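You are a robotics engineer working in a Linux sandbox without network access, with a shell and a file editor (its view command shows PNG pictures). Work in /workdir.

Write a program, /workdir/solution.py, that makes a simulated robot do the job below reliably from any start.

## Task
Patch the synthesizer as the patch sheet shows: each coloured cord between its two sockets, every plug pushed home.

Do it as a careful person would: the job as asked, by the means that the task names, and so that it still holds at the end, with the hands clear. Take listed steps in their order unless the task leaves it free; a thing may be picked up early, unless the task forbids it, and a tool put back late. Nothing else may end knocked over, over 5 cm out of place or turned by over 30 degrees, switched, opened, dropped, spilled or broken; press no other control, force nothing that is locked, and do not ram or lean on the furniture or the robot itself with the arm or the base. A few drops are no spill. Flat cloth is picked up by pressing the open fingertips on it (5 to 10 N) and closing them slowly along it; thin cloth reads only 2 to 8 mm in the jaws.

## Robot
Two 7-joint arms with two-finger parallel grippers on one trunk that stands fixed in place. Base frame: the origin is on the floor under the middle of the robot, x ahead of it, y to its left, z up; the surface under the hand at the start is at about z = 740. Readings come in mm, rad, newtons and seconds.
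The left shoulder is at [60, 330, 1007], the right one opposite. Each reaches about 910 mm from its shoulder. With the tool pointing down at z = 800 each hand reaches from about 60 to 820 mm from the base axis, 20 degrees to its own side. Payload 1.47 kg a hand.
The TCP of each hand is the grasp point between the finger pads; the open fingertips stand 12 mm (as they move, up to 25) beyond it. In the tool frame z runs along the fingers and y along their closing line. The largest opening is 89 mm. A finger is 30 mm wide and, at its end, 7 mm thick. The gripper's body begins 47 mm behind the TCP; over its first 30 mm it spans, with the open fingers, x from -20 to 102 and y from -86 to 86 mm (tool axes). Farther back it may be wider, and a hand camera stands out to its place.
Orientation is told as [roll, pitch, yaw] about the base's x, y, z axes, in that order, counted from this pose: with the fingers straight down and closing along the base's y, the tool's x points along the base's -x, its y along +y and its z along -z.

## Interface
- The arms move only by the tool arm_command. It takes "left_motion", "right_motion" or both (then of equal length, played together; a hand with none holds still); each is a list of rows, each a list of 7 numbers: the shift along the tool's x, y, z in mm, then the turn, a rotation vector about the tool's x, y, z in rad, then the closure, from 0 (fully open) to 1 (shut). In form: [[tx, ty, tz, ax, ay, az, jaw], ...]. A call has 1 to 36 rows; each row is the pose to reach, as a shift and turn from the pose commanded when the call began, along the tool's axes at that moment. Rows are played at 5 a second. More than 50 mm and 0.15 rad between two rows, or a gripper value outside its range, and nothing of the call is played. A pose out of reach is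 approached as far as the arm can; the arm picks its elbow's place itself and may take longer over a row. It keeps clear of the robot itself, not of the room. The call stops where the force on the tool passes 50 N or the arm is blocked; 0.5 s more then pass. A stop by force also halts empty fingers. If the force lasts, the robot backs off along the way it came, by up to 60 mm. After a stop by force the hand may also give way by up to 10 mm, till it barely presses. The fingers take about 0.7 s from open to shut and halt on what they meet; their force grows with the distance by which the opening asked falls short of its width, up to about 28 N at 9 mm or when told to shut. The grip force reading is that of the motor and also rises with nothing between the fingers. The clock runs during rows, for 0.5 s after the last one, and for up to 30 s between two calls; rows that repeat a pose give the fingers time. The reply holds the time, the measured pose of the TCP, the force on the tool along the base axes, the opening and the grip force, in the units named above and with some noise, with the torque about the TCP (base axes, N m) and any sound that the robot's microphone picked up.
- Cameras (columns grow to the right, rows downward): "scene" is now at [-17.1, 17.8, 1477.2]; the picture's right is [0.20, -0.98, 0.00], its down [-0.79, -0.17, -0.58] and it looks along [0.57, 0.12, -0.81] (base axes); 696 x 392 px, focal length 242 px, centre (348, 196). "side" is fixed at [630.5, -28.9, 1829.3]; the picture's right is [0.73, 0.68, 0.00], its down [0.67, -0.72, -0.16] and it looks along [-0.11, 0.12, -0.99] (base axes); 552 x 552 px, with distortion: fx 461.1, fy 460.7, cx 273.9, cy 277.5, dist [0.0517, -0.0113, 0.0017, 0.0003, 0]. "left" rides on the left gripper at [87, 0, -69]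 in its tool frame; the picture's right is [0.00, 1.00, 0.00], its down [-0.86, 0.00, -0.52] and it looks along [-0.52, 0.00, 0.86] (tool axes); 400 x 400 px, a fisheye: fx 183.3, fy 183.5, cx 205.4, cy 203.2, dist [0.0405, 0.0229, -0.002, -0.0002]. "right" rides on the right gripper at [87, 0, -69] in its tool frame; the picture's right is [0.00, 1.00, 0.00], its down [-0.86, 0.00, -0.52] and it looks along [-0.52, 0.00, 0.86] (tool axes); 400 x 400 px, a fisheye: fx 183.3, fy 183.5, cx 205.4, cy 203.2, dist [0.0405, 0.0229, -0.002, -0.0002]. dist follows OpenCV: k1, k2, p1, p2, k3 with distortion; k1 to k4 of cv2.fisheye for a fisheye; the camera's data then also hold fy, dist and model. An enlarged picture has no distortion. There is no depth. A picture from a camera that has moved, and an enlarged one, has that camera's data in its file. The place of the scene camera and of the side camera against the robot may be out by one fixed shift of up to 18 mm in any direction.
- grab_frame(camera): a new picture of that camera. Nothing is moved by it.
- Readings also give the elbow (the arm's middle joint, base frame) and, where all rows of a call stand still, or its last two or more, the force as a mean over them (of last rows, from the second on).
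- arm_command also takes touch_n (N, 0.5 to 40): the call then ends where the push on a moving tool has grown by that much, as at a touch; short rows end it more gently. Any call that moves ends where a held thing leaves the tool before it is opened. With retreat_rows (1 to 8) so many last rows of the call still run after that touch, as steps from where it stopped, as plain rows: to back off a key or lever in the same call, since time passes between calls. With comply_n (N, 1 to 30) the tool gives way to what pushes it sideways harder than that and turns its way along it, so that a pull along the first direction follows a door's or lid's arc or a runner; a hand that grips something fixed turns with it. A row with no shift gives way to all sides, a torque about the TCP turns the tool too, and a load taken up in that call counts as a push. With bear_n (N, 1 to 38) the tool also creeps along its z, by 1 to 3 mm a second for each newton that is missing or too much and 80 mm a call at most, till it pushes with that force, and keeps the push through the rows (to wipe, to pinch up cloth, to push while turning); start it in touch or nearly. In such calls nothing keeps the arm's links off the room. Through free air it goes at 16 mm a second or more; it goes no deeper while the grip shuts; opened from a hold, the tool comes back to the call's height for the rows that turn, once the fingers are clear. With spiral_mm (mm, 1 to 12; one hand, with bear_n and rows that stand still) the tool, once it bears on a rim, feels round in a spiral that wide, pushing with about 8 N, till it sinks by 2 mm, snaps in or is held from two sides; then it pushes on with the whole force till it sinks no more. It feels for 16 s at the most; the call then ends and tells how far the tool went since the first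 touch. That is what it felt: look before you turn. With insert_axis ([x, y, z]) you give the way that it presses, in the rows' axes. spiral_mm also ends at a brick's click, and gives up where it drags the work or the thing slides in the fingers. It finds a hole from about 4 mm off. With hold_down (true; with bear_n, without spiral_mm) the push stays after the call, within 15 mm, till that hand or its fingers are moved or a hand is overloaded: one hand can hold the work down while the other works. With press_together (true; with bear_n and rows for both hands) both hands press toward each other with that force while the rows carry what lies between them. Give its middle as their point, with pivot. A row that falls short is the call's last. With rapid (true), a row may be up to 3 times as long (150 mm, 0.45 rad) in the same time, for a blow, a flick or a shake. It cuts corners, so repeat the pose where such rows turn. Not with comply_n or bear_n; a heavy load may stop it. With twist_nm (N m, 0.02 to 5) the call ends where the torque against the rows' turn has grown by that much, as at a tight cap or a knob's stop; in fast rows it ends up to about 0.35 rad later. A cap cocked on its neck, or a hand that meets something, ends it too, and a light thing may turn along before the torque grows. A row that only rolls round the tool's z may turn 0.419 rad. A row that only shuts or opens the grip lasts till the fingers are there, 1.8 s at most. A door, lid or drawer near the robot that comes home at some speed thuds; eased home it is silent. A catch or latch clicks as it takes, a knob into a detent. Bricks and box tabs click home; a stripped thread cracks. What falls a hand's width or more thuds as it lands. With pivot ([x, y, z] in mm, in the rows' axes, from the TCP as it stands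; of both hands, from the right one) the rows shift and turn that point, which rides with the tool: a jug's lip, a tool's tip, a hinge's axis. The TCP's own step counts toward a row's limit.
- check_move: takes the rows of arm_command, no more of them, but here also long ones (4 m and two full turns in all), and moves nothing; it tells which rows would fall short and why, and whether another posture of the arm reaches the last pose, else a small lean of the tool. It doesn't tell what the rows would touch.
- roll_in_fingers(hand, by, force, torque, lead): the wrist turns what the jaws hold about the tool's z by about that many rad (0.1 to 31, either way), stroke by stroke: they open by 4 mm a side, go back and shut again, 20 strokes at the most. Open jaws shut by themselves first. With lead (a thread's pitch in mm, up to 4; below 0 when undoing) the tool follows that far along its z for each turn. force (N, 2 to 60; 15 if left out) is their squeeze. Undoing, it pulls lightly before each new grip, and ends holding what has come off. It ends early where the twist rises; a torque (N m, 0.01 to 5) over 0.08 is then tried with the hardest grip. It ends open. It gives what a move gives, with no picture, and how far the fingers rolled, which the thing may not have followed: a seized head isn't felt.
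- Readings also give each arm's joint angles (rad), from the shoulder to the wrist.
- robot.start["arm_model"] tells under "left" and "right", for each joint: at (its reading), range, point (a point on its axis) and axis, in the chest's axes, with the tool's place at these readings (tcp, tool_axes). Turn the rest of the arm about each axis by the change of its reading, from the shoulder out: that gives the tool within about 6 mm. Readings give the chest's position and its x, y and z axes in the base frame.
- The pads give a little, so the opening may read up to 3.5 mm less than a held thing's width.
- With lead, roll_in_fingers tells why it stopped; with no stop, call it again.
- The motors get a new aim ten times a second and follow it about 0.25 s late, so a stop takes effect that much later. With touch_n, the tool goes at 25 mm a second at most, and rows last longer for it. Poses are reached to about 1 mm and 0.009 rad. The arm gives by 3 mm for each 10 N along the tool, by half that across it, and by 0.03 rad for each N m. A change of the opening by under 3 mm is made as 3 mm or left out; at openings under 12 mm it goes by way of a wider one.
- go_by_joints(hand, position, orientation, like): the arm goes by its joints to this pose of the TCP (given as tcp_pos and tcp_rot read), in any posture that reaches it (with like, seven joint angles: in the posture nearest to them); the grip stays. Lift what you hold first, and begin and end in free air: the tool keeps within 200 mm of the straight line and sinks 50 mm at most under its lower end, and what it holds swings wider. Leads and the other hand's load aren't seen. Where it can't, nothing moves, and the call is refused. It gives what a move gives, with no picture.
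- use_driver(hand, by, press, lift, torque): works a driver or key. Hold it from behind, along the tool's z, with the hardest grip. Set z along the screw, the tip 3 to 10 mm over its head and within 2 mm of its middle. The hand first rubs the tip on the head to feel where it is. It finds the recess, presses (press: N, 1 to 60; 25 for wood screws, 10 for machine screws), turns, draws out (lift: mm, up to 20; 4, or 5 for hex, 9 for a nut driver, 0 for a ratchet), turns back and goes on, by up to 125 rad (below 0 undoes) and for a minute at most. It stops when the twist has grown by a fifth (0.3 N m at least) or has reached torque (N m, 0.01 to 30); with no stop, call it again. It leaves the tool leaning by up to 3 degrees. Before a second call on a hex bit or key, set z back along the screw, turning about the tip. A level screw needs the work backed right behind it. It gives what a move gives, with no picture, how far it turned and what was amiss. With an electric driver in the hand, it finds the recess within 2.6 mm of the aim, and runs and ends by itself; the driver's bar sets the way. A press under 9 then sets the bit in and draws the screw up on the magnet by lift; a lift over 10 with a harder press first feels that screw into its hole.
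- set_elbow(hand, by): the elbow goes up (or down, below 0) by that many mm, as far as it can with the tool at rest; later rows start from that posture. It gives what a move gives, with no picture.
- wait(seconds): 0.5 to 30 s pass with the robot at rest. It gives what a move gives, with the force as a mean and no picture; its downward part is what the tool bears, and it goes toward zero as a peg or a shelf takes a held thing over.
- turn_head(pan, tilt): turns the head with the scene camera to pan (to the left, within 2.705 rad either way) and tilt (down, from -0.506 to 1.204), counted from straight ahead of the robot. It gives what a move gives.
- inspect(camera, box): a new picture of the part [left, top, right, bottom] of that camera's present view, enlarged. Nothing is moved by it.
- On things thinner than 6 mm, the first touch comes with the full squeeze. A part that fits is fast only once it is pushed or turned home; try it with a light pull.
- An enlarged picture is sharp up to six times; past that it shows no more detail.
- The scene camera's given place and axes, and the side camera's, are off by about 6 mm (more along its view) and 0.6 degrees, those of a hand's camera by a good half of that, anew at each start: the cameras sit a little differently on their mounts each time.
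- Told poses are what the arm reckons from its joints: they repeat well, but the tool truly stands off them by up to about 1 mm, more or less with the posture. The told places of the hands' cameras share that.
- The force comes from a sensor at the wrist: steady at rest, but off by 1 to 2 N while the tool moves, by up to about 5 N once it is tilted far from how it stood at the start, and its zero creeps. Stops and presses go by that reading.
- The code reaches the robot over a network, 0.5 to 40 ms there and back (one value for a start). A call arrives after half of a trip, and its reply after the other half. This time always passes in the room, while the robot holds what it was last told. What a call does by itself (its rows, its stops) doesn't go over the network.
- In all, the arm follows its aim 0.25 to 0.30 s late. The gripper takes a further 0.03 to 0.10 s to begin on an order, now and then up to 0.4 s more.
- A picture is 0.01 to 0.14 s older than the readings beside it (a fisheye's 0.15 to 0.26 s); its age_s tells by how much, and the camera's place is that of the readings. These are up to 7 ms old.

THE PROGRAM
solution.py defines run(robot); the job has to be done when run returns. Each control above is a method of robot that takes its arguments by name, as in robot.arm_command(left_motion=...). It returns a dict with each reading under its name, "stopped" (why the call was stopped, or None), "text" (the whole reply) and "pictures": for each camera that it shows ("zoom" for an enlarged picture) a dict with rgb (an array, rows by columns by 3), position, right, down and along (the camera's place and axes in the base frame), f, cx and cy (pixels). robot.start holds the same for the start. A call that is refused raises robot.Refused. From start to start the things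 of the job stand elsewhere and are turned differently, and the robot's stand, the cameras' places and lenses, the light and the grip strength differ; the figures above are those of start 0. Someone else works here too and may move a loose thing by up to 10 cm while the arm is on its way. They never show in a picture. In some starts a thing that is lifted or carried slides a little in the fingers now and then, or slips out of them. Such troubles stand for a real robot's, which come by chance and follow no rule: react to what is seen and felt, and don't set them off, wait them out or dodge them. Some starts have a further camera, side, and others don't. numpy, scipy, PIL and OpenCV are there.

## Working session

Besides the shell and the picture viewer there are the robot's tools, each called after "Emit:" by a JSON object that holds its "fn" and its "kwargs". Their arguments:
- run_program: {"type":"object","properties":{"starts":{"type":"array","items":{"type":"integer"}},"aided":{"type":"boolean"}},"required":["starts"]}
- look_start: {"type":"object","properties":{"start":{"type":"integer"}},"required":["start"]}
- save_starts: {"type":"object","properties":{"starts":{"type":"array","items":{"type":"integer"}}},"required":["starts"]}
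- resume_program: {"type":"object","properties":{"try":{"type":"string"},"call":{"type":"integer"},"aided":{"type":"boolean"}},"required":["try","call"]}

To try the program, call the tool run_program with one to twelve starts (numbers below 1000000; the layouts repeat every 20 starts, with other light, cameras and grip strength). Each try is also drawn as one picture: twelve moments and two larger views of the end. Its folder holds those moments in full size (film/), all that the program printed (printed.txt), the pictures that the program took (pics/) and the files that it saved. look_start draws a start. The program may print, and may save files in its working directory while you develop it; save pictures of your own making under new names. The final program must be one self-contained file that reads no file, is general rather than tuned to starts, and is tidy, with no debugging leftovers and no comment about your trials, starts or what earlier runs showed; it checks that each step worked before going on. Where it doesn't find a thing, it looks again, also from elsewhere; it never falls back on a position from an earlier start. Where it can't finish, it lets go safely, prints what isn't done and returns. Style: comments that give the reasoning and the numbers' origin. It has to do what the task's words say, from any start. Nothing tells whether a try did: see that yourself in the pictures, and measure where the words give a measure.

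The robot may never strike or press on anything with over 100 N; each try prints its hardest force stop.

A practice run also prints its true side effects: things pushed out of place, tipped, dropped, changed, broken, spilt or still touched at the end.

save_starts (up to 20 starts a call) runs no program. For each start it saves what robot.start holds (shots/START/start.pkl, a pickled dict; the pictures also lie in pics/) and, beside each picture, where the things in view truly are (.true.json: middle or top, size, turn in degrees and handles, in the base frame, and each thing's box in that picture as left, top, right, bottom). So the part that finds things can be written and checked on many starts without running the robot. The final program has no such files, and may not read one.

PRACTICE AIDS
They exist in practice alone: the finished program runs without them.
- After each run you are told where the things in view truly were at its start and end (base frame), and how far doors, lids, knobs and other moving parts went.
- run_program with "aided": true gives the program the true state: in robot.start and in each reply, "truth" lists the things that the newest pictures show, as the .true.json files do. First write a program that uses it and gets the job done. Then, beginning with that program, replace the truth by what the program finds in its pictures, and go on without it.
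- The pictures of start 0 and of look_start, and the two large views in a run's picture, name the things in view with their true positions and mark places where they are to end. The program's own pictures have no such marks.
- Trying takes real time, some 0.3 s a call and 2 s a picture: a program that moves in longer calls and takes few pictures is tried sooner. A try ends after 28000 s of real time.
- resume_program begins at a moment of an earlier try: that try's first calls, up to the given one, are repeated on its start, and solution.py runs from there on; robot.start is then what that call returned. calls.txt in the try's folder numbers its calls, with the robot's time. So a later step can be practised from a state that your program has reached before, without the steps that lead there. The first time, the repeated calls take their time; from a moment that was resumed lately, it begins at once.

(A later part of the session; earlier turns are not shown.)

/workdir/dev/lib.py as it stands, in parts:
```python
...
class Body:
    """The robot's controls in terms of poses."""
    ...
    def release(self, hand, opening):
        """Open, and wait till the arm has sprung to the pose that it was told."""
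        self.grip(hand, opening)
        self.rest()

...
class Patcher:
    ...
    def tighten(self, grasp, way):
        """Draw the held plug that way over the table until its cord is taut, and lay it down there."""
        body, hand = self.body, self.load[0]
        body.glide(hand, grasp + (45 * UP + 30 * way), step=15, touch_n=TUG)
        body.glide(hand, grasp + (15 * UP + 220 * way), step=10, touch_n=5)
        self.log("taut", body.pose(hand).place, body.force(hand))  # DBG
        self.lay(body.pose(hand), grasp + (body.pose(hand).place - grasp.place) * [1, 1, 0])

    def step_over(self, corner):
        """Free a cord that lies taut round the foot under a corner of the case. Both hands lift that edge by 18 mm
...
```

```bash
cd /workdir
cp -r src dev/src_040; for r in 040_start19 040_start39; do grep carry runs/$r/log.txt | grep -v "None\|as much" | cut -c1-200; grep "track\|note" runs/$r/log.txt | tr '\n' ';' | cut -c1-300; echo; done; sed -n 52,200p src/20_panel.py; cat src/10_view.py
```

```text
  28.3 track 0.95 0.0; 205.6 track 0.95 0.0; 275.9 track 0.74 0.0; 293.6    note ['heard: snap'];

  26.6 track 0.83 0.0; 202.5 track 0.82 4.95; 271.2 track 0.69 0.0; 285.4    note ['heard: snap'];

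    wide = np.pad(blur(cv2.dilate(rings, np.ones((5, 5))), 1.2), 130)
    rows, cols = rings.shape
    best = (0, None)
    for yaw in np.arange(-1.0, 1.0, 0.02):
        offsets = np.rint(Panel(np.zeros(3), yaw).sockets()[:, :2]).astype(int) + 130
        total = sum(wide[i:i + rows, j:j + cols] for i, j in offsets)
        if total.max() > best[0]:
            peak = np.unravel_index(total.argmax(), total.shape)
            count = sum(wide[i + peak[0], j + peak[1]] > 0.12 for i, j in offsets)
            best = (total.max(), Panel(grid[peak], yaw) if count >= least else None)
    return best[1]


def ring_centre(view, guess, reach=5):
    """The pixel of the socket's middle within reach of guess, from a circle through the outer edge of its ring.
    None unless over half of that edge is seen."""
    grid = level_grid(guess, reach + 13, reach + 13)
    near = ring_map(view, grid)[13:-13, 13:-13]
    if near.max() < 0.08:
        return None
    middle = grid[13:-13, 13:-13][np.unravel_index(near.argmax(), near.shape)]
    spokes = np.array([heading(a) for a in np.arange(48) * np.pi / 24])
    radii = np.arange(RING_R - 2.6, RING_R + 2.6, 0.1)
    smooth = max(2.0, 6 * view.pixel_size(guess))
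    for _ in range(2):
        profile = view.sample(view.grey(), middle + spokes[:, None] * radii[:, None])
        rise = ndimage.gaussian_filter1d(profile, smooth, axis=1, order=1, mode="nearest")
        edge = radii[rise.argmax(1)]
        good = rise.max(1) > 0.5 * np.median(rise.max(1))
        model = np.column_stack([spokes[:, :2], np.ones(len(spokes))])
        fit = np.array([0, 0, np.median(edge)])
        for limit in (1.5, 0.8, 0.4, 0.3):
            keep = good & (np.abs(edge - model @ fit) < limit)
            if keep.sum() < 8:
                return None
            fit = np.linalg.lstsq(model[keep], edge[keep], rcond=None)[0]
        middle = middle + [fit[0], fit[1], 0]
    return view.project(middle) if keep.sum() > 26 and abs(fit[2] - RING_R) < 0.9 else None


def rings_in(view, panel):
    """The sockets whose rings show clearly, each with its pixel."""
    found = {s: ring_centre(view, panel.socket(*s), 6) for s in SOCKETS}
    return {s: pixel for s, pixel in found.items() if pixel is not None}


def fit_panel(sights, panel, loose):
    """The panel's place that fits best the rings in some views, each given with its camera's name, and with it the
    shift and turn of each camera in loose, which tells how many mm and rad that one may be off."""

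    def unpack(x):
        return Panel([x[0], x[1], PANEL_Z], x[2]), dict(zip(loose, x[3:].reshape(-1, 6)))

    def misses(x):
        guess, fixes = unpack(x)
        parts = [fixes[name] / np.repeat(loose[name], 3) for name in loose]
        for name, view, rings in sights:
            seen = view.fixed(fixes.get(name, np.zeros(6))).on_plane(list(rings.values()), guess.middle)
            # A ring's middle is found to about a third of a pixel, and to 0.3 mm with the arm's own errors.
            parts.append((seen - [guess.socket(*s) for s in rings])[:, :2].ravel() / 0.3)
        return np.concatenate(parts)

    start = [*panel.middle[:2], panel.yaw, *np.zeros(6 * len(loose))]
    return unpack(optimize.least_squares(misses, start, loss="soft_l1", f_scale=2.0, x_scale="jac").x)


def print_map(view, grid):
    """The panel's dark print as seen from above, whatever the light."""
    step = np.linalg.norm(grid[0, 1] - grid[0, 0])
    light = np.log(view.sample(blur(view.grey(), 0.4 * step / view.pixel_size(grid.mean((0, 1))) + 0.3), grid) + 20)
    seen = cv2.erode(view.sees(grid).astype(np.uint8), np.ones((7, 7)))
    return np.clip(blur(light, 1.2 / step) - blur(light, 6 / step), -0.3, 0.3) * seen


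def face_grid(panel, margin, step):
    return level_grid(panel.middle + (CASE[0] + CASE[1]) / 2 * panel.back, (CASE[1] - CASE[0]) / 2 + margin,
                      CASE[2] + margin, step, panel.yaw)


def track_panel(view, panel, face, reach, swing):
    """Where the face, a print_map of the empty panel at 2 mm, is now: within reach mm and swing rad of panel.
    Labels and rim tell the columns apart even when plugs, cords and fingers cover half of it. Also gives the match."""
    best = (-1.0, panel)
    for yaw in panel.yaw + np.arange(-swing, swing + 0.01, 0.025):
        turned = Panel(panel.middle, yaw)
        match = cv2.matchTemplate(print_map(view, face_grid(turned, reach, 2.0)), face, cv2.TM_CCORR)
        i, j = np.unravel_index(match.argmax(), match.shape)
        if match[i, j] > best[0]:
            best = (match[i, j], Panel(panel.middle + (2 * i - reach) * turned.back + (2 * j - reach) * turned.left, yaw))
    return best[1], float(best[0] / np.sum(face ** 2))


# ---------------------------------------------------------------------------------------------------- pictures

class View:
    """An enlarged (pinhole) picture, with the camera's place and its axes: right, down and along as columns."""

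    def __init__(self, picture, place, camera_axes):
        self.picture, self.place, self.axes = picture, place, camera_axes
        self.rgb = np.asarray(picture["rgb"], np.float32)
        self.f = float(picture["f"])
        self.centre = np.array([picture["cx"], picture["cy"]], float)
        self.maps = {}

    def fixed(self, fix):
        """The same picture with the camera shifted and turned in its own axes."""
        other = copy.copy(self)
        other.place, other.axes = self.place + self.axes @ fix[:3], self.axes @ turn(fix[3:])
        return other

    def project(self, points):
        local = (np.asarray(points, float) - self.place) @ self.axes
        return self.centre + self.f * local[..., :2] / np.maximum(local[..., 2:], 1e-3)

    def ray(self, pixels):
        flat = (np.asarray(pixels, float) - self.centre) / self.f
        return unit(np.concatenate([flat, np.ones_like(flat[..., :1])], -1) @ self.axes.T)

    def on_plane(self, pixels, point, normal=UP):
        rays = self.ray(pixels)
        return self.place + rays * (np.dot(point - self.place, normal) / (rays @ normal))[..., None]

    def pixel_size(self, point):
        return float(np.dot(point - self.place, self.axes[:, 2])) / self.f

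    def sees(self, points, margin=0):
        uv = self.project(points)
        return ((uv >= margin) & (uv <= np.array(self.rgb.shape[1::-1]) - 1 - margin)).all(-1)

    def sample(self, image, points):
        """Values of a map of this picture's size where the points (rows by columns by 3) show; 0 outside it."""
        uv = np.clip(self.project(points), -9, 9999).astype(np.float32)
        return cv2.remap(image, uv[..., 0], uv[..., 1], cv2.INTER_LINEAR)

    def grey(self):
        return self.rgb.mean(2)


def level_grid(middle, half_x, half_y, step=1.0, yaw=0.0):
    """Points of a level patch; its rows run along the heading yaw and its columns to the left of that."""
    x, y = np.meshgrid(np.arange(-half_x, half_x + step / 2, step), np.arange(-half_y, half_y + step / 2, step),
                       indexing="ij")
    return middle + x[..., None] * heading(yaw) + y[..., None] * heading(yaw + np.pi / 2)


def corners(middle, half_x, half_y):
    return middle + np.column_stack(choices((-half_x, half_x), (-half_y, half_y), (0,)))


def blur(image, sigma):
    return cv2.GaussianBlur(image, (0, 0), sigma)


def annulus(inner, outer):
    """A kernel that takes the mean between two radii."""
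    n = int(np.ceil(outer))
    r = np.hypot(*np.mgrid[-n:n + 1, -n:n + 1])
    kernel = np.clip(outer + 0.5 - r, 0, 1) * np.clip(r - inner + 0.5, 0, 1)
    return (kernel / kernel.sum()).astype(np.float32)
```

```bash
cd /workdir; cat src/30_plugs.py; sed -n 28,100p src/40_sheet.py
```

```text
# ---------------------------------------------------------------------------------------------------- plugs

# Hue in degrees after white balance, and how far it may stray: about half the way to the next colour.
HUES = {"red": (3, 14), "orange": (30, 13), "yellow": (56, 16), "green": (132, 40), "blue": (215, 28),
        "purple": (271, 28)}
COLOURS = ("white", *HUES)


def balanced(view):
    """The picture without its colour cast: table, panel and sheet are grey, and fill most of it."""
    pixels = view.rgb[::4, ::4].reshape(-1, 3)
    top = pixels.max(1)
    grey = pixels[(pixels.min(1) > 0.68 * top) & (top > 40) & (top < 245)]
    cast = np.median(grey / grey.mean(1, keepdims=True), axis=0) if len(grey) > 100 else np.ones(3)
    rgb = (view.rgb / cast).astype(np.float32)
    return np.where(view.rgb > 250, rgb.max(2, keepdims=True), rgb)  # a channel that is cut off stays the top one


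def colour_map(view, colour):
    """How much each pixel shows a cord of that colour, from 0 to 1."""
    if colour not in view.maps:
        hue, saturation, value = cv2.split(cv2.cvtColor(balanced(view), cv2.COLOR_RGB2HSV))
        if colour == "white":  # twice as bright as the table, which is the picture's middle grey
            middle = value[(value > 35) & (value < 170)]
            table = np.median(middle) if middle.size else 100.0
            share = np.clip((value / table - 1.3) / 0.5, 0, 1) * np.clip((0.3 - saturation) / 0.1, 0, 1)
        else:  # cords have a saturation of 0.45 to 0.75
            stray = np.abs((hue - HUES[colour][0] + 180) % 360 - 180) / HUES[colour][1]
            share = np.clip((saturation * value / (value + 25) - 0.14) / 0.2, 0, 1) * np.clip(3.5 - 3 * stray, 0, 1)
        view.maps[colour] = share.astype(np.float32)
    return view.maps[colour]


class Plug:
    """A plug as seen: its middle, the way its tip points, and how well its outline fitted (1 at best)."""

    def __init__(self, colour, middle, axis, score=0.0):
        self.colour, self.middle, self.axis, self.score = colour, np.asarray(middle, float), unit(axis), score

    def at(self, along):
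        return self.middle + np.multiply.outer(along, self.axis)


def outline_score(view, share, colour, middles, directions, slack):
    """For many poses at once: the colour slack mm inside the body's outline minus that slack mm outside it."""
    sight = unit(middles - view.place)
    cosine = np.sum(sight * directions, 1, keepdims=True)
    side = unit(np.cross(directions, sight) + 1e-9)
    bulge = np.cross(side, directions) * -np.sign(cosine)  # where the front rim sticks out farthest in the picture
    lengthwise = slack / np.sqrt(np.maximum(1 - cosine ** 2, 0.2))
    inside, outside = [], []
    for along, sign in itertools.product(np.linspace(BODY_BACK + 3, BODY_FRONT - 3, 5), (1, -1)):
        inside.append(along * directions + sign * (BODY_R - slack) * side)
        outside.append(along * directions + sign * (BODY_R + slack) * side)
    # The strain relief hides the middle of the back rim; on the front one a bright pin would pass for white.
    front = (0.75, 0.85) if colour == "white" else (0.2, 0.5, 0.8)
    for end, way, places in ((BODY_FRONT, 1, front), (BODY_BACK, -1, (0.8,))):
        for aside, sign in itertools.product(places, (1, -1)):
            rim = end * directions + BODY_R * (sign * aside * side + way * np.sqrt(1 - aside ** 2) * bulge)
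            inside.append(rim - way * lengthwise * directions)
            outside.append(rim + way * lengthwise * directions)
    step = view.sample(share, middles + np.array(inside)) - view.sample(share, middles + np.array(outside))
    return step.mean(0)


def fit_plug(views, plug, shifts, tilts, rounds=(3.0, 3.0, 2.2, 2.2, 1.5, 1.5, 1.2, 1.0, 1.0, 1.0)):
    """The pose near plug whose outline fits the views best. shifts and tilts are the ways, each as long as its
    uncertainty, in which its middle and its axis are free. A cloud of poses is narrowed down round by round."""
    free = len(shifts) + len(tilts)
    random = np.random.default_rng(0)
    mean, spread = np.zeros(free), np.eye(free)
    body = plug.at((BODY_BACK + BODY_FRONT) / 2)

    def poses(cloud):
        directions = unit(plug.axis + cloud[:, len(shifts):] @ np.array(tilts))
        return body + cloud[:, :len(shifts)] @ np.array(shifts) - (BODY_BACK + BODY_FRONT) / 2 * directions, directions

    def scores(cloud, slack, soft):
        return np.mean([outline_score(v, blur(colour_map(v, plug.colour), soft / v.pixel_size(body)), plug.colour,
                                      *poses(cloud), slack) for v in views], 0)

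    for slack in rounds:
        cloud = random.multivariate_normal(mean, spread, 300 * free)
        best = cloud[np.argsort(scores(cloud, slack, 0.7 * slack))[-15 * free:]]
        mean, spread = best.mean(0), 2 * np.cov(best.T) + 1e-6 * np.eye(free)
    middle, axis = poses(mean[None])
    return Plug(plug.colour, middle[0], axis[0], float(scores(mean[None], 1.8, 0.3)[0]))


def cord_side(view, plug):
    """From -1 to 1: how surely the cord leaves the plug at the end that is taken for its back. The strain relief has
    the cord's colour and the pin has not; a pin may mirror something white, but nothing goes on from it."""
    along, aside = np.mgrid[-70:71, -40:41]
    side = unit(np.cross(plug.axis, plug.middle - view.place))
    share = view.sample(colour_map(view, plug.colour),
                        plug.at(along + (BODY_BACK + BODY_FRONT) / 2) + aside[..., None] * side)
    parts = ndimage.label((share > 0.4) & ((np.abs(along) > 17) | (np.abs(aside) > 10)))[0]

    def cord_at(out):
        stub = (np.abs(out - 21) < 4) & (np.abs(aside) < 3)
        joined = np.isin(parts, parts[stub & (parts > 0)]) & ((out > 50) | (np.abs(aside) > 6))
        return (share[stub].mean() + min(joined.sum() / 80, 1)) / 2

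    return float(cord_at(-along) - cord_at(along))


def plugs_in(view, colour, grid, allowed):
    """The plugs that lie level at the allowed points of a 1 mm grid, the clearest first."""
    share = colour_map(view, colour)
    # A cord alone fills half of a 12 mm disc, a plug all of it; what also fills a wide ring is something bigger.
    thick, around = (cv2.filter2D(view.sample(share, grid), -1, annulus(*radii)) for radii in ((-1, 6), (10, 16)))
    thick *= allowed & (around < 0.55)
    soft = blur(share, 1.5 / view.pixel_size(grid[0, 0]))
    found = []
    while thick.max() > 0.72 and len(found) < 12:
        peak = grid[np.unravel_index(thick.argmax(), thick.shape)]
        near = np.linalg.norm(grid - peak, axis=2)
        spots = grid[(near < 14) & (thick > thick.max() - 0.12)][::3]
        ways = np.array([heading(a) for a in np.arange(36) * np.pi / 18])
        directions = np.tile(ways, (len(spots), 1))
        middles = np.repeat(spots, len(ways), 0) - (BODY_BACK + BODY_FRONT) / 2 * directions
        best = outline_score(view, soft, colour, middles, directions, 2.5).argmax()
        plug = Plug(colour, middles[best], directions[best])
        if cord_side(view, plug) < 0:
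            plug = Plug(colour, plug.at(BODY_BACK + BODY_FRONT), -plug.axis)
        plug = fit_plug([view], plug, 2 * np.eye(3)[:2], [0.1 * np.cross(UP, plug.axis)], (2.2, 1.5, 1.5, 1.2, 1.2))
        thick[(near < 6) | (distance_to_segment(grid, *plug.at([BODY_BACK - 5, BODY_FRONT])) < 10)] = 0
        found.append(plug)
    return sorted((p for p in found if p.score > 0.5 and cord_side(view, p) > 0.15), key=lambda p: -p.score)


def vacant(view, colour, socket):
    """Whether a socket has lost its plug. Crossing cords hide 0.7 of a plug at the most. A white plug cannot be told
    from the panel, but it hides the socket's ring."""
    if colour == "white":
        return ring_centre(view, socket) is not None
    side = unit(np.cross(UP, socket - view.place))
    body = socket + np.outer(np.arange(4, 26, 3), UP)[:, None] + np.outer([-4, 0, 4], side)
    return view.sample(colour_map(view, colour), body).mean() < 0.15


def disc(radius):
    n = max(1, int(round(radius)))
    return cv2.getStructuringElement(cv2.MORPH_ELLIPSE, (2 * n + 1, 2 * n + 1))


def read_sheet(view, near):
    """The sheet's place and the two sockets of each colour, or None unless every cord has just two.
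    A socket is drawn as a disc of 10 mm radius in its cord's colour, or as a grey dot of 4.5 mm if it stays empty."""
    mm = 1 / view.pixel_size(near + 150 * UP)
    discs = {c: cv2.erode(colour_map(view, c), disc(4.5 * mm)) for c in HUES}  # the drawn cords are thinner than this
    light = np.log(view.grey() + 8)
    around = cv2.erode(light, (annulus(7 * mm, 8.5 * mm) > 1e-3).astype(np.uint8))
    dots = cv2.dilate(np.clip((around - blur(light, 1.5 * mm)) / 0.3, 0, 1), disc(3 * mm))
    marked = blur(cv2.dilate(np.max([dots, *discs.values()], 0), disc(2 * mm)), 3 * mm)
    feet = level_grid(near, 220, 330, 5.0).reshape(-1, 1, 3)
    best = (0, None)
    for yaw in np.arange(-0.8, 0.8, 0.04):
        total = view.sample(marked, feet + Sheet(np.zeros(3), yaw).marks()).sum(1)
        if total.max() > best[0]:
            best = (total.max(), Sheet(feet[total.argmax(), 0], yaw))
    if best[0] < 8:
        return None
    sheet = best[1]
    patch = {colour: [] for colour in COLOURS}
    for socket, mark in zip(SOCKETS, sheet.marks()):
        shares = {name: view.sample(cv2.dilate(share, disc(6 * mm)), mark[None, None])[0, 0]
                  for name, share in (*discs.items(), (None, dots))}
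        name = max(shares, key=shares.get)
        if shares[name] < 0.5:
            patch["white"].append(socket)
        elif name:
            patch[name].append(socket)
    patch = {colour: sockets for colour, sockets in patch.items() if sockets}
    return (sheet, patch) if patch and all(len(sockets) == 2 for sockets in patch.values()) else None


def find_table(view, panel):
    """The table top's outline: the rectangle around the even grey that surrounds the synthesizer."""
    grid = level_grid(np.array([panel.middle[0], panel.middle[1], TABLE_Z]), 600, 1000, 4.0)
    rgb = view.sample(balanced(view), grid)
    value = rgb.max(2)
    level = np.median(value[np.abs(panel.outside(grid) - 80) < 50])
    grey = (value > 0.55 * level) & (value < 1.6 * level) & (rgb.min(2) > 0.82 * value)
    labels = cv2.connectedComponents(cv2.morphologyEx(grey.astype(np.uint8), cv2.MORPH_OPEN, disc(4)))[1]
    top = np.isin(labels, np.setdiff1d(labels[panel.outside(grid) < 60], [0]))
    return cv2.boxPoints(cv2.minAreaRect(grid[top][:, :2].astype(np.float32)))


def inside(outline, points):
    """How far the points lie inside a rectangle given by its corners."""
    middle = outline.mean(0)
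    sides = np.array([outline[1] - outline[0], outline[2] - outline[1]])
    return (np.linalg.norm(sides, axis=1) / 2 - np.abs((np.asarray(points)[..., :2] - middle) @ unit(sides).T)).min(-1)
```

```bash
cd /workdir && ls && wc -l src/*.py && cat dev/b.sh && cat src/00_head.py src/10_view.py
```

```text
dev
pics
room0.pkl
runs
shots
solution.py
src
start0
   136 src/00_head.py
    69 src/10_view.py
   143 src/20_panel.py
   141 src/30_plugs.py
    82 src/40_sheet.py
    82 src/50_arm.py
   155 src/55_body.py
    55 src/58_room.py
   310 src/60_plan.py
   725 src/70_task.py
  1898 total
#!/bin/bash
# dev/lib.py = all of src. 's': solution.py without the DBG lines; 'd [steps]': with them (+snapshots);
# 'r RUN CALL [steps]': resume from a snapshot; '-': debug build plus stdin
cd /workdir; cat src/*.py > dev/lib.py
case "$1" in
-) cat dev/lib.py dev/dbg.py - > solution.py;;
d) cat dev/lib.py dev/dbg.py > solution.py; [ -n "$2" ] && echo "MOST_STEPS = $2" >> solution.py;;
r) cat dev/lib.py dev/dbg.py > solution.py; echo "RESUME = '/workdir/runs/$2/state_$3.pkl'" >> solution.py; [ -n "$4" ] && echo "MOST_STEPS = $4" >> solution.py;;
s) grep -v '# DBG$' dev/lib.py > solution.py;;
esac; true
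"""Patch the synthesizer as its patch sheet shows.

A plug lies flat but has to go in upright, between other plugs, so it is handed over: one hand (the picker) pinches
the pin and turns the plug tip down; the other (the setter) takes the body from behind, closing at right angles to
the picker, which centres the plug both ways, and pushes it into the socket until it snaps.
Lengths are in mm and angles in rad, in the base frame unless said otherwise.
"""
import collections
import copy
import re  # DBG
import functools
import itertools
from types import SimpleNamespace as Plan

import cv2
import numpy as np
from scipy import ndimage, optimize, spatial
from scipy.spatial.transform import Rotation

TABLE_Z = 740.0                   # the table top, from the task's description
PANEL_Z = 790.0                   # the synthesizer's case is 50 mm high; the hand cameras refine this
ROW_PITCH, COL_PITCH = 37.0, 46.0  # 3 x 6 sockets, measured with the hand cameras; row 0 is at the back, column 0 left
SOCKETS = [(row, col) for row in range(3) for col in range(6)]
RING_R = 8.3                      # a socket shows as a dark hole in a grey ring
CASE = (-62.0, 110.0, 152.0)      # the case's front, back and half width, from the middle of the sockets

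# A plug along its axis, counted from its middle toward the tip: strain relief, body, pin.
TAIL, BODY_BACK, BODY_FRONT, TIP = -35.0, -25.0, 5.0, 35.0
BODY_R, PIN_R = 7.0, 3.2

UP = np.array([0.0, 0.0, 1.0])
HANDS = ("left", "right")
OTHER = {"left": "right", "right": "left"}
SIDE = {"left": 1.0, "right": -1.0}


class Trouble(Exception):
    """A step did not work; the message says what was seen or felt."""


# ---------------------------------------------------------------------------------------------------- geometry

def unit(v):
    v = np.asarray(v, float)
    return v / np.linalg.norm(v, axis=-1, keepdims=True)


def limit(v, length):
    return v * length / max(length, np.linalg.norm(v))


def heading(angle):
    return np.stack([np.cos(angle), np.sin(angle), np.zeros_like(angle, float)], -1)


def azimuth(v):
    return np.arctan2(v[..., 1], v[..., 0])


def span(v):
    """The level length of vectors."""
    return np.hypot(v[..., 0], v[..., 1])


def wrap(angle):
    return (angle + np.pi) % (2 * np.pi) - np.pi


def turn(vector):
    """The matrix of a rotation vector."""
    return Rotation.from_rotvec(np.array(vector, float)).as_matrix()


def rotvec(matrix):
    return Rotation.from_matrix(np.array(matrix)).as_rotvec()


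def flip(matrix):
    return np.swapaxes(matrix, -1, -2)


def axes(z, x):
    """Axes as columns, with z as given and x as near to the given one as it can be."""
    z, x = np.broadcast_arrays(unit(z), x)
    x = unit(x - z * np.sum(x * z, -1, keepdims=True))
    return np.stack([x, np.cross(z, x), z], -1)


def choices(*values):
    """Every combination of the values, as one array for each."""
    return [grid.ravel() for grid in np.meshgrid(*values, indexing="ij")]


class Pose:
    """A place and three axes (as columns), or a whole array of them. a @ b is b, given in a's axes, in the base's."""

    def __init__(self, place, frame):
        shape = np.broadcast_shapes(np.shape(place)[:-1], np.shape(frame)[:-2])
        self.place = np.broadcast_to(np.asarray(place, float), (*shape, 3))
        self.axes = np.broadcast_to(frame, (*shape, 3, 3))
        self.x, self.y, self.z = np.moveaxis(self.axes, -1, 0)

    def __getitem__(self, index):
        return Pose(self.place[index], self.axes[index])

    def __matmul__(self, other):
        return Pose(self.point(other.place), self.axes @ other.axes)

    def __add__(self, shift):
        return Pose(self.place + shift, self.axes)

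    def point(self, local):
        return self.place + (self.axes @ np.asarray(local, float)[..., None])[..., 0]

    def shifted(self, local):
        return Pose(self.point(local), self.axes)

    def inverse(self):
        return Pose(-(flip(self.axes) @ self.place[..., None])[..., 0], flip(self.axes))

    def toward(self, end, share):
        """The pose that lies that share of the way to end."""
        return Pose(self.place + share * (end.place - self.place),
                    self.axes @ turn(share * rotvec(flip(self.axes) @ end.axes)))

    def stride(self, end, step, twist):
        """How many steps of so many mm and rad it takes to end."""
        return max(np.linalg.norm(end.place - self.place, axis=-1).max() / step,
                   np.linalg.norm(rotvec(flip(self.axes) @ end.axes), axis=-1).max() / twist)


def distance_to_segment(points, start, end):
    share = np.clip((points - start) @ (end - start) / np.sum((end - start) ** 2), 0, 1)
    return np.linalg.norm(points - start - share[..., None] * (end - start), axis=-1)


# ---------------------------------------------------------------------------------------------------- pictures

class View:
    """An enlarged (pinhole) picture, with the camera's place and its axes: right, down and along as columns."""

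    def __init__(self, picture, place, camera_axes):
        self.picture, self.place, self.axes = picture, place, camera_axes
        self.rgb = np.asarray(picture["rgb"], np.float32)
        self.f = float(picture["f"])
        self.centre = np.array([picture["cx"], picture["cy"]], float)
        self.maps = {}

    def fixed(self, fix):
        """The same picture with the camera shifted and turned in its own axes."""
        other = copy.copy(self)
        other.place, other.axes = self.place + self.axes @ fix[:3], self.axes @ turn(fix[3:])
        return other

    def project(self, points):
        local = (np.asarray(points, float) - self.place) @ self.axes
        return self.centre + self.f * local[..., :2] / np.maximum(local[..., 2:], 1e-3)

    def ray(self, pixels):
        flat = (np.asarray(pixels, float) - self.centre) / self.f
        return unit(np.concatenate([flat, np.ones_like(flat[..., :1])], -1) @ self.axes.T)

    def on_plane(self, pixels, point, normal=UP):
        rays = self.ray(pixels)
        return self.place + rays * (np.dot(point - self.place, normal) / (rays @ normal))[..., None]

    def pixel_size(self, point):
        return float(np.dot(point - self.place, self.axes[:, 2])) / self.f

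    def sees(self, points, margin=0):
        uv = self.project(points)
        return ((uv >= margin) & (uv <= np.array(self.rgb.shape[1::-1]) - 1 - margin)).all(-1)

    def sample(self, image, points):
        """Values of a map of this picture's size where the points (rows by columns by 3) show; 0 outside it."""
        uv = np.clip(self.project(points), -9, 9999).astype(np.float32)
        return cv2.remap(image, uv[..., 0], uv[..., 1], cv2.INTER_LINEAR)

    def grey(self):
        return self.rgb.mean(2)


def level_grid(middle, half_x, half_y, step=1.0, yaw=0.0):
    """Points of a level patch; its rows run along the heading yaw and its columns to the left of that."""
    x, y = np.meshgrid(np.arange(-half_x, half_x + step / 2, step), np.arange(-half_y, half_y + step / 2, step),
                       indexing="ij")
    return middle + x[..., None] * heading(yaw) + y[..., None] * heading(yaw + np.pi / 2)


def corners(middle, half_x, half_y):
    return middle + np.column_stack(choices((-half_x, half_x), (-half_y, half_y), (0,)))


def blur(image, sigma):
    return cv2.GaussianBlur(image, (0, 0), sigma)


def annulus(inner, outer):
    """A kernel that takes the mean between two radii."""
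    n = int(np.ceil(outer))
    r = np.hypot(*np.mgrid[-n:n + 1, -n:n + 1])
    kernel = np.clip(outer + 0.5 - r, 0, 1) * np.clip(r - inner + 0.5, 0, 1)
    return (kernel / kernel.sum()).astype(np.float32)
```

```bash
cd /workdir && cat src/20_panel.py src/40_sheet.py
```

```text
# ---------------------------------------------------------------------------------------------------- synthesizer

class Panel:
    """Where the synthesizer stands: the middle of its sockets, and the heading from its front to its back."""

    def __init__(self, middle, yaw):
        self.middle, self.yaw = np.array(middle, float), float(yaw)
        self.back, self.left = heading(yaw), heading(yaw + np.pi / 2)

    def socket(self, row, col):
        return self.middle + (1 - row) * ROW_PITCH * self.back + (2.5 - col) * COL_PITCH * self.left

    def sockets(self):
        return np.array([self.socket(*s) for s in SOCKETS])

    def corners(self):
        """The corners of the case's face: front left and right, back left and right."""
        return np.array([self.middle + end * self.back + side * CASE[2] * self.left
                         for end in CASE[:2] for side in (1, -1)])

    def outside(self, points):
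        """Level distance from the case; below 0 over it."""
        offset = np.asarray(points) - self.middle
        x, y = offset @ self.back, offset @ self.left
        dx, dy = np.maximum(CASE[0] - x, x - CASE[1]), np.abs(y) - CASE[2]
        return np.hypot(np.maximum(dx, 0), np.maximum(dy, 0)) + np.minimum(np.maximum(dx, dy), 0)

    def hides(self, view, points, margin):
        """Whether the case, grown by margin, stands between the camera and these points of the table."""
        pixels = view.project(points)
        heights = np.linspace(TABLE_Z, PANEL_Z + margin, 4)
        return np.any([self.outside(view.on_plane(pixels, z * UP)) < margin for z in heights], 0)


def ring_map(view, grid):
    """How much each point of a 1 mm grid looks like a socket's middle (0.35 for a clear one, 0 for none): an even
    ring, 0.75 darker in log brightness than the panel. Knobs are far darker and uneven. The glossy hole can mirror
    a lamp, so it is left out."""
    light = np.log(view.sample(view.grey(), grid) + 8)
    ring, square, around = (cv2.filter2D(image, -1, annulus(*radii)) for image, radii in
                            ((light, (4.8, 7.0)), (light ** 2, (4.8, 7.0)), (light, (9.4, 11))))
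    uneven = np.sqrt(np.maximum(square - ring ** 2, 0))
    seen = cv2.erode(view.sees(grid).astype(np.uint8), np.ones((21, 21)), borderValue=1)
    return np.maximum(0.6 - np.abs(around - ring - 0.75) - 1.5 * uneven, 0) * seen


def find_panel(view, middle, half_x, half_y, least=14):
    """The best fit of the whole socket grid, or None when too few sockets show."""
    grid = level_grid(np.array([middle[0], middle[1], PANEL_Z]), half_x, half_y)
    rings = ring_map(view, grid)
    # Wide peaks forgive the few mm by which an uncalibrated view is stretched.
    wide = np.pad(blur(cv2.dilate(rings, np.ones((5, 5))), 1.2), 130)
    rows, cols = rings.shape
    best = (0, None)
    for yaw in np.arange(-1.0, 1.0, 0.02):
        offsets = np.rint(Panel(np.zeros(3), yaw).sockets()[:, :2]).astype(int) + 130
        total = sum(wide[i:i + rows, j:j + cols] for i, j in offsets)
        if total.max() > best[0]:
            peak = np.unravel_index(total.argmax(), total.shape)
            count = sum(wide[i + peak[0], j + peak[1]] > 0.12 for i, j in offsets)
            best = (total.max(), Panel(grid[peak], yaw) if count >= least else None)
    return best[1]


def ring_centre(view, guess, reach=5):
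    """The pixel of the socket's middle within reach of guess, from a circle through the outer edge of its ring.
    None unless over half of that edge is seen."""
    grid = level_grid(guess, reach + 13, reach + 13)
    near = ring_map(view, grid)[13:-13, 13:-13]
    if near.max() < 0.08:
        return None
    middle = grid[13:-13, 13:-13][np.unravel_index(near.argmax(), near.shape)]
    spokes = np.array([heading(a) for a in np.arange(48) * np.pi / 24])
    radii = np.arange(RING_R - 2.6, RING_R + 2.6, 0.1)
    smooth = max(2.0, 6 * view.pixel_size(guess))
    for _ in range(2):
        profile = view.sample(view.grey(), middle + spokes[:, None] * radii[:, None])
        rise = ndimage.gaussian_filter1d(profile, smooth, axis=1, order=1, mode="nearest")
        edge = radii[rise.argmax(1)]
        good = rise.max(1) > 0.5 * np.median(rise.max(1))
        model = np.column_stack([spokes[:, :2], np.ones(len(spokes))])
        fit = np.array([0, 0, np.median(edge)])
        for limit in (1.5, 0.8, 0.4, 0.3):
            keep = good & (np.abs(edge - model @ fit) < limit)
            if keep.sum() < 8:
                return None
            fit = np.linalg.lstsq(model[keep], edge[keep], rcond=None)[0]
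        middle = middle + [fit[0], fit[1], 0]
    return view.project(middle) if keep.sum() > 26 and abs(fit[2] - RING_R) < 0.9 else None


def rings_in(view, panel):
    """The sockets whose rings show clearly, each with its pixel."""
    found = {s: ring_centre(view, panel.socket(*s), 6) for s in SOCKETS}
    return {s: pixel for s, pixel in found.items() if pixel is not None}


def fit_panel(sights, panel, loose):
    """The panel's place that fits best the rings in some views, each given with its camera's name, and with it the
    shift and turn of each camera in loose, which tells how many mm and rad that one may be off."""

    def unpack(x):
        return Panel([x[0], x[1], PANEL_Z], x[2]), dict(zip(loose, x[3:].reshape(-1, 6)))

    def misses(x):
        guess, fixes = unpack(x)
        parts = [fixes[name] / np.repeat(loose[name], 3) for name in loose]
        for name, view, rings in sights:
            seen = view.fixed(fixes.get(name, np.zeros(6))).on_plane(list(rings.values()), guess.middle)
            # A ring's middle is found to about a third of a pixel, and to 0.3 mm with the arm's own errors.
            parts.append((seen - [guess.socket(*s) for s in rings])[:, :2].ravel() / 0.3)
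        return np.concatenate(parts)

    start = [*panel.middle[:2], panel.yaw, *np.zeros(6 * len(loose))]
    return unpack(optimize.least_squares(misses, start, loss="soft_l1", f_scale=2.0, x_scale="jac").x)


def print_map(view, grid):
    """The panel's dark print as seen from above, whatever the light."""
    step = np.linalg.norm(grid[0, 1] - grid[0, 0])
    light = np.log(view.sample(blur(view.grey(), 0.4 * step / view.pixel_size(grid.mean((0, 1))) + 0.3), grid) + 20)
    seen = cv2.erode(view.sees(grid).astype(np.uint8), np.ones((7, 7)))
    return np.clip(blur(light, 1.2 / step) - blur(light, 6 / step), -0.3, 0.3) * seen


def face_grid(panel, margin, step):
    return level_grid(panel.middle + (CASE[0] + CASE[1]) / 2 * panel.back, (CASE[1] - CASE[0]) / 2 + margin,
                      CASE[2] + margin, step, panel.yaw)


def track_panel(view, panel, face, reach, swing):
    """Where the face, a print_map of the empty panel at 2 mm, is now: within reach mm and swing rad of panel.
    Labels and rim tell the columns apart even when plugs, cords and fingers cover half of it. Also gives the match."""
    best = (-1.0, panel)
    for yaw in panel.yaw + np.arange(-swing, swing + 0.01, 0.025):
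        turned = Panel(panel.middle, yaw)
        match = cv2.matchTemplate(print_map(view, face_grid(turned, reach, 2.0)), face, cv2.TM_CCORR)
        i, j = np.unravel_index(match.argmax(), match.shape)
        if match[i, j] > best[0]:
            best = (match[i, j], Panel(panel.middle + (2 * i - reach) * turned.back + (2 * j - reach) * turned.left, yaw))
    return best[1], float(best[0] / np.sum(face ** 2))


# ---------------------------------------------------------------------------------------------------- sheet and table

# The sheet, measured in the head camera's pictures: 420 x 300 mm, leaning back, with the sockets drawn as a lattice.
SHEET_HALF, SHEET_HEIGHT, SHEET_LEAN = 210.0, 300.0, 0.54
MARKS = np.array([((2.5 - col) * 65.0, 219.0 - 48.0 * row) for row, col in SOCKETS])


class Sheet:
    """Where the patch sheet stands: the middle of its lower edge, and the heading that it leans to."""

    def __init__(self, foot, yaw):
        self.foot, self.yaw, self.left = np.array(foot, float), yaw, heading(yaw + np.pi / 2)
        self.up = np.cos(SHEET_LEAN) * UP + np.sin(SHEET_LEAN) * heading(yaw)

    def marks(self):
        return self.foot + MARKS[:, :1] * self.left + MARKS[:, 1:] * self.up

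    def distance(self, points):
        offset = points - self.foot
        nearest = (np.clip(offset @ self.left, -SHEET_HALF, SHEET_HALF)[..., None] * self.left
                   + np.clip(offset @ self.up, 0, SHEET_HEIGHT)[..., None] * self.up)
        return np.linalg.norm(offset - nearest, axis=-1)

    def hides(self, view, points, margin):
        return self.distance(view.on_plane(view.project(points), self.foot, np.cross(self.left, self.up))) < margin


def disc(radius):
    n = max(1, int(round(radius)))
    return cv2.getStructuringElement(cv2.MORPH_ELLIPSE, (2 * n + 1, 2 * n + 1))


def read_sheet(view, near):
    """The sheet's place and the two sockets of each colour, or None unless every cord has just two.
    A socket is drawn as a disc of 10 mm radius in its cord's colour, or as a grey dot of 4.5 mm if it stays empty."""
    mm = 1 / view.pixel_size(near + 150 * UP)
    discs = {c: cv2.erode(colour_map(view, c), disc(4.5 * mm)) for c in HUES}  # the drawn cords are thinner than this
    light = np.log(view.grey() + 8)
    around = cv2.erode(light, (annulus(7 * mm, 8.5 * mm) > 1e-3).astype(np.uint8))
    dots = cv2.dilate(np.clip((around - blur(light, 1.5 * mm)) / 0.3, 0, 1), disc(3 * mm))
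    marked = blur(cv2.dilate(np.max([dots, *discs.values()], 0), disc(2 * mm)), 3 * mm)
    feet = level_grid(near, 220, 330, 5.0).reshape(-1, 1, 3)
    best = (0, None)
    for yaw in np.arange(-0.8, 0.8, 0.04):
        total = view.sample(marked, feet + Sheet(np.zeros(3), yaw).marks()).sum(1)
        if total.max() > best[0]:
            best = (total.max(), Sheet(feet[total.argmax(), 0], yaw))
    if best[0] < 8:
        return None
    sheet = best[1]
    patch = {colour: [] for colour in COLOURS}
    for socket, mark in zip(SOCKETS, sheet.marks()):
        shares = {name: view.sample(cv2.dilate(share, disc(6 * mm)), mark[None, None])[0, 0]
                  for name, share in (*discs.items(), (None, dots))}
        name = max(shares, key=shares.get)
        if shares[name] < 0.5:
            patch["white"].append(socket)
        elif name:
            patch[name].append(socket)
    patch = {colour: sockets for colour, sockets in patch.items() if sockets}
    return (sheet, patch) if patch and all(len(sockets) == 2 for sockets in patch.values()) else None


def find_table(view, panel):
    """The table top's outline: the rectangle around the even grey that surrounds the synthesizer."""
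    grid = level_grid(np.array([panel.middle[0], panel.middle[1], TABLE_Z]), 600, 1000, 4.0)
    rgb = view.sample(balanced(view), grid)
    value = rgb.max(2)
    level = np.median(value[np.abs(panel.outside(grid) - 80) < 50])
    grey = (value > 0.55 * level) & (value < 1.6 * level) & (rgb.min(2) > 0.82 * value)
    labels = cv2.connectedComponents(cv2.morphologyEx(grey.astype(np.uint8), cv2.MORPH_OPEN, disc(4)))[1]
    top = np.isin(labels, np.setdiff1d(labels[panel.outside(grid) < 60], [0]))
    return cv2.boxPoints(cv2.minAreaRect(grid[top][:, :2].astype(np.float32)))


def inside(outline, points):
    """How far the points lie inside a rectangle given by its corners."""
    middle = outline.mean(0)
    sides = np.array([outline[1] - outline[0], outline[2] - outline[1]])
    return (np.linalg.norm(sides, axis=1) / 2 - np.abs((np.asarray(points)[..., :2] - middle) @ unit(sides).T)).min(-1)
```

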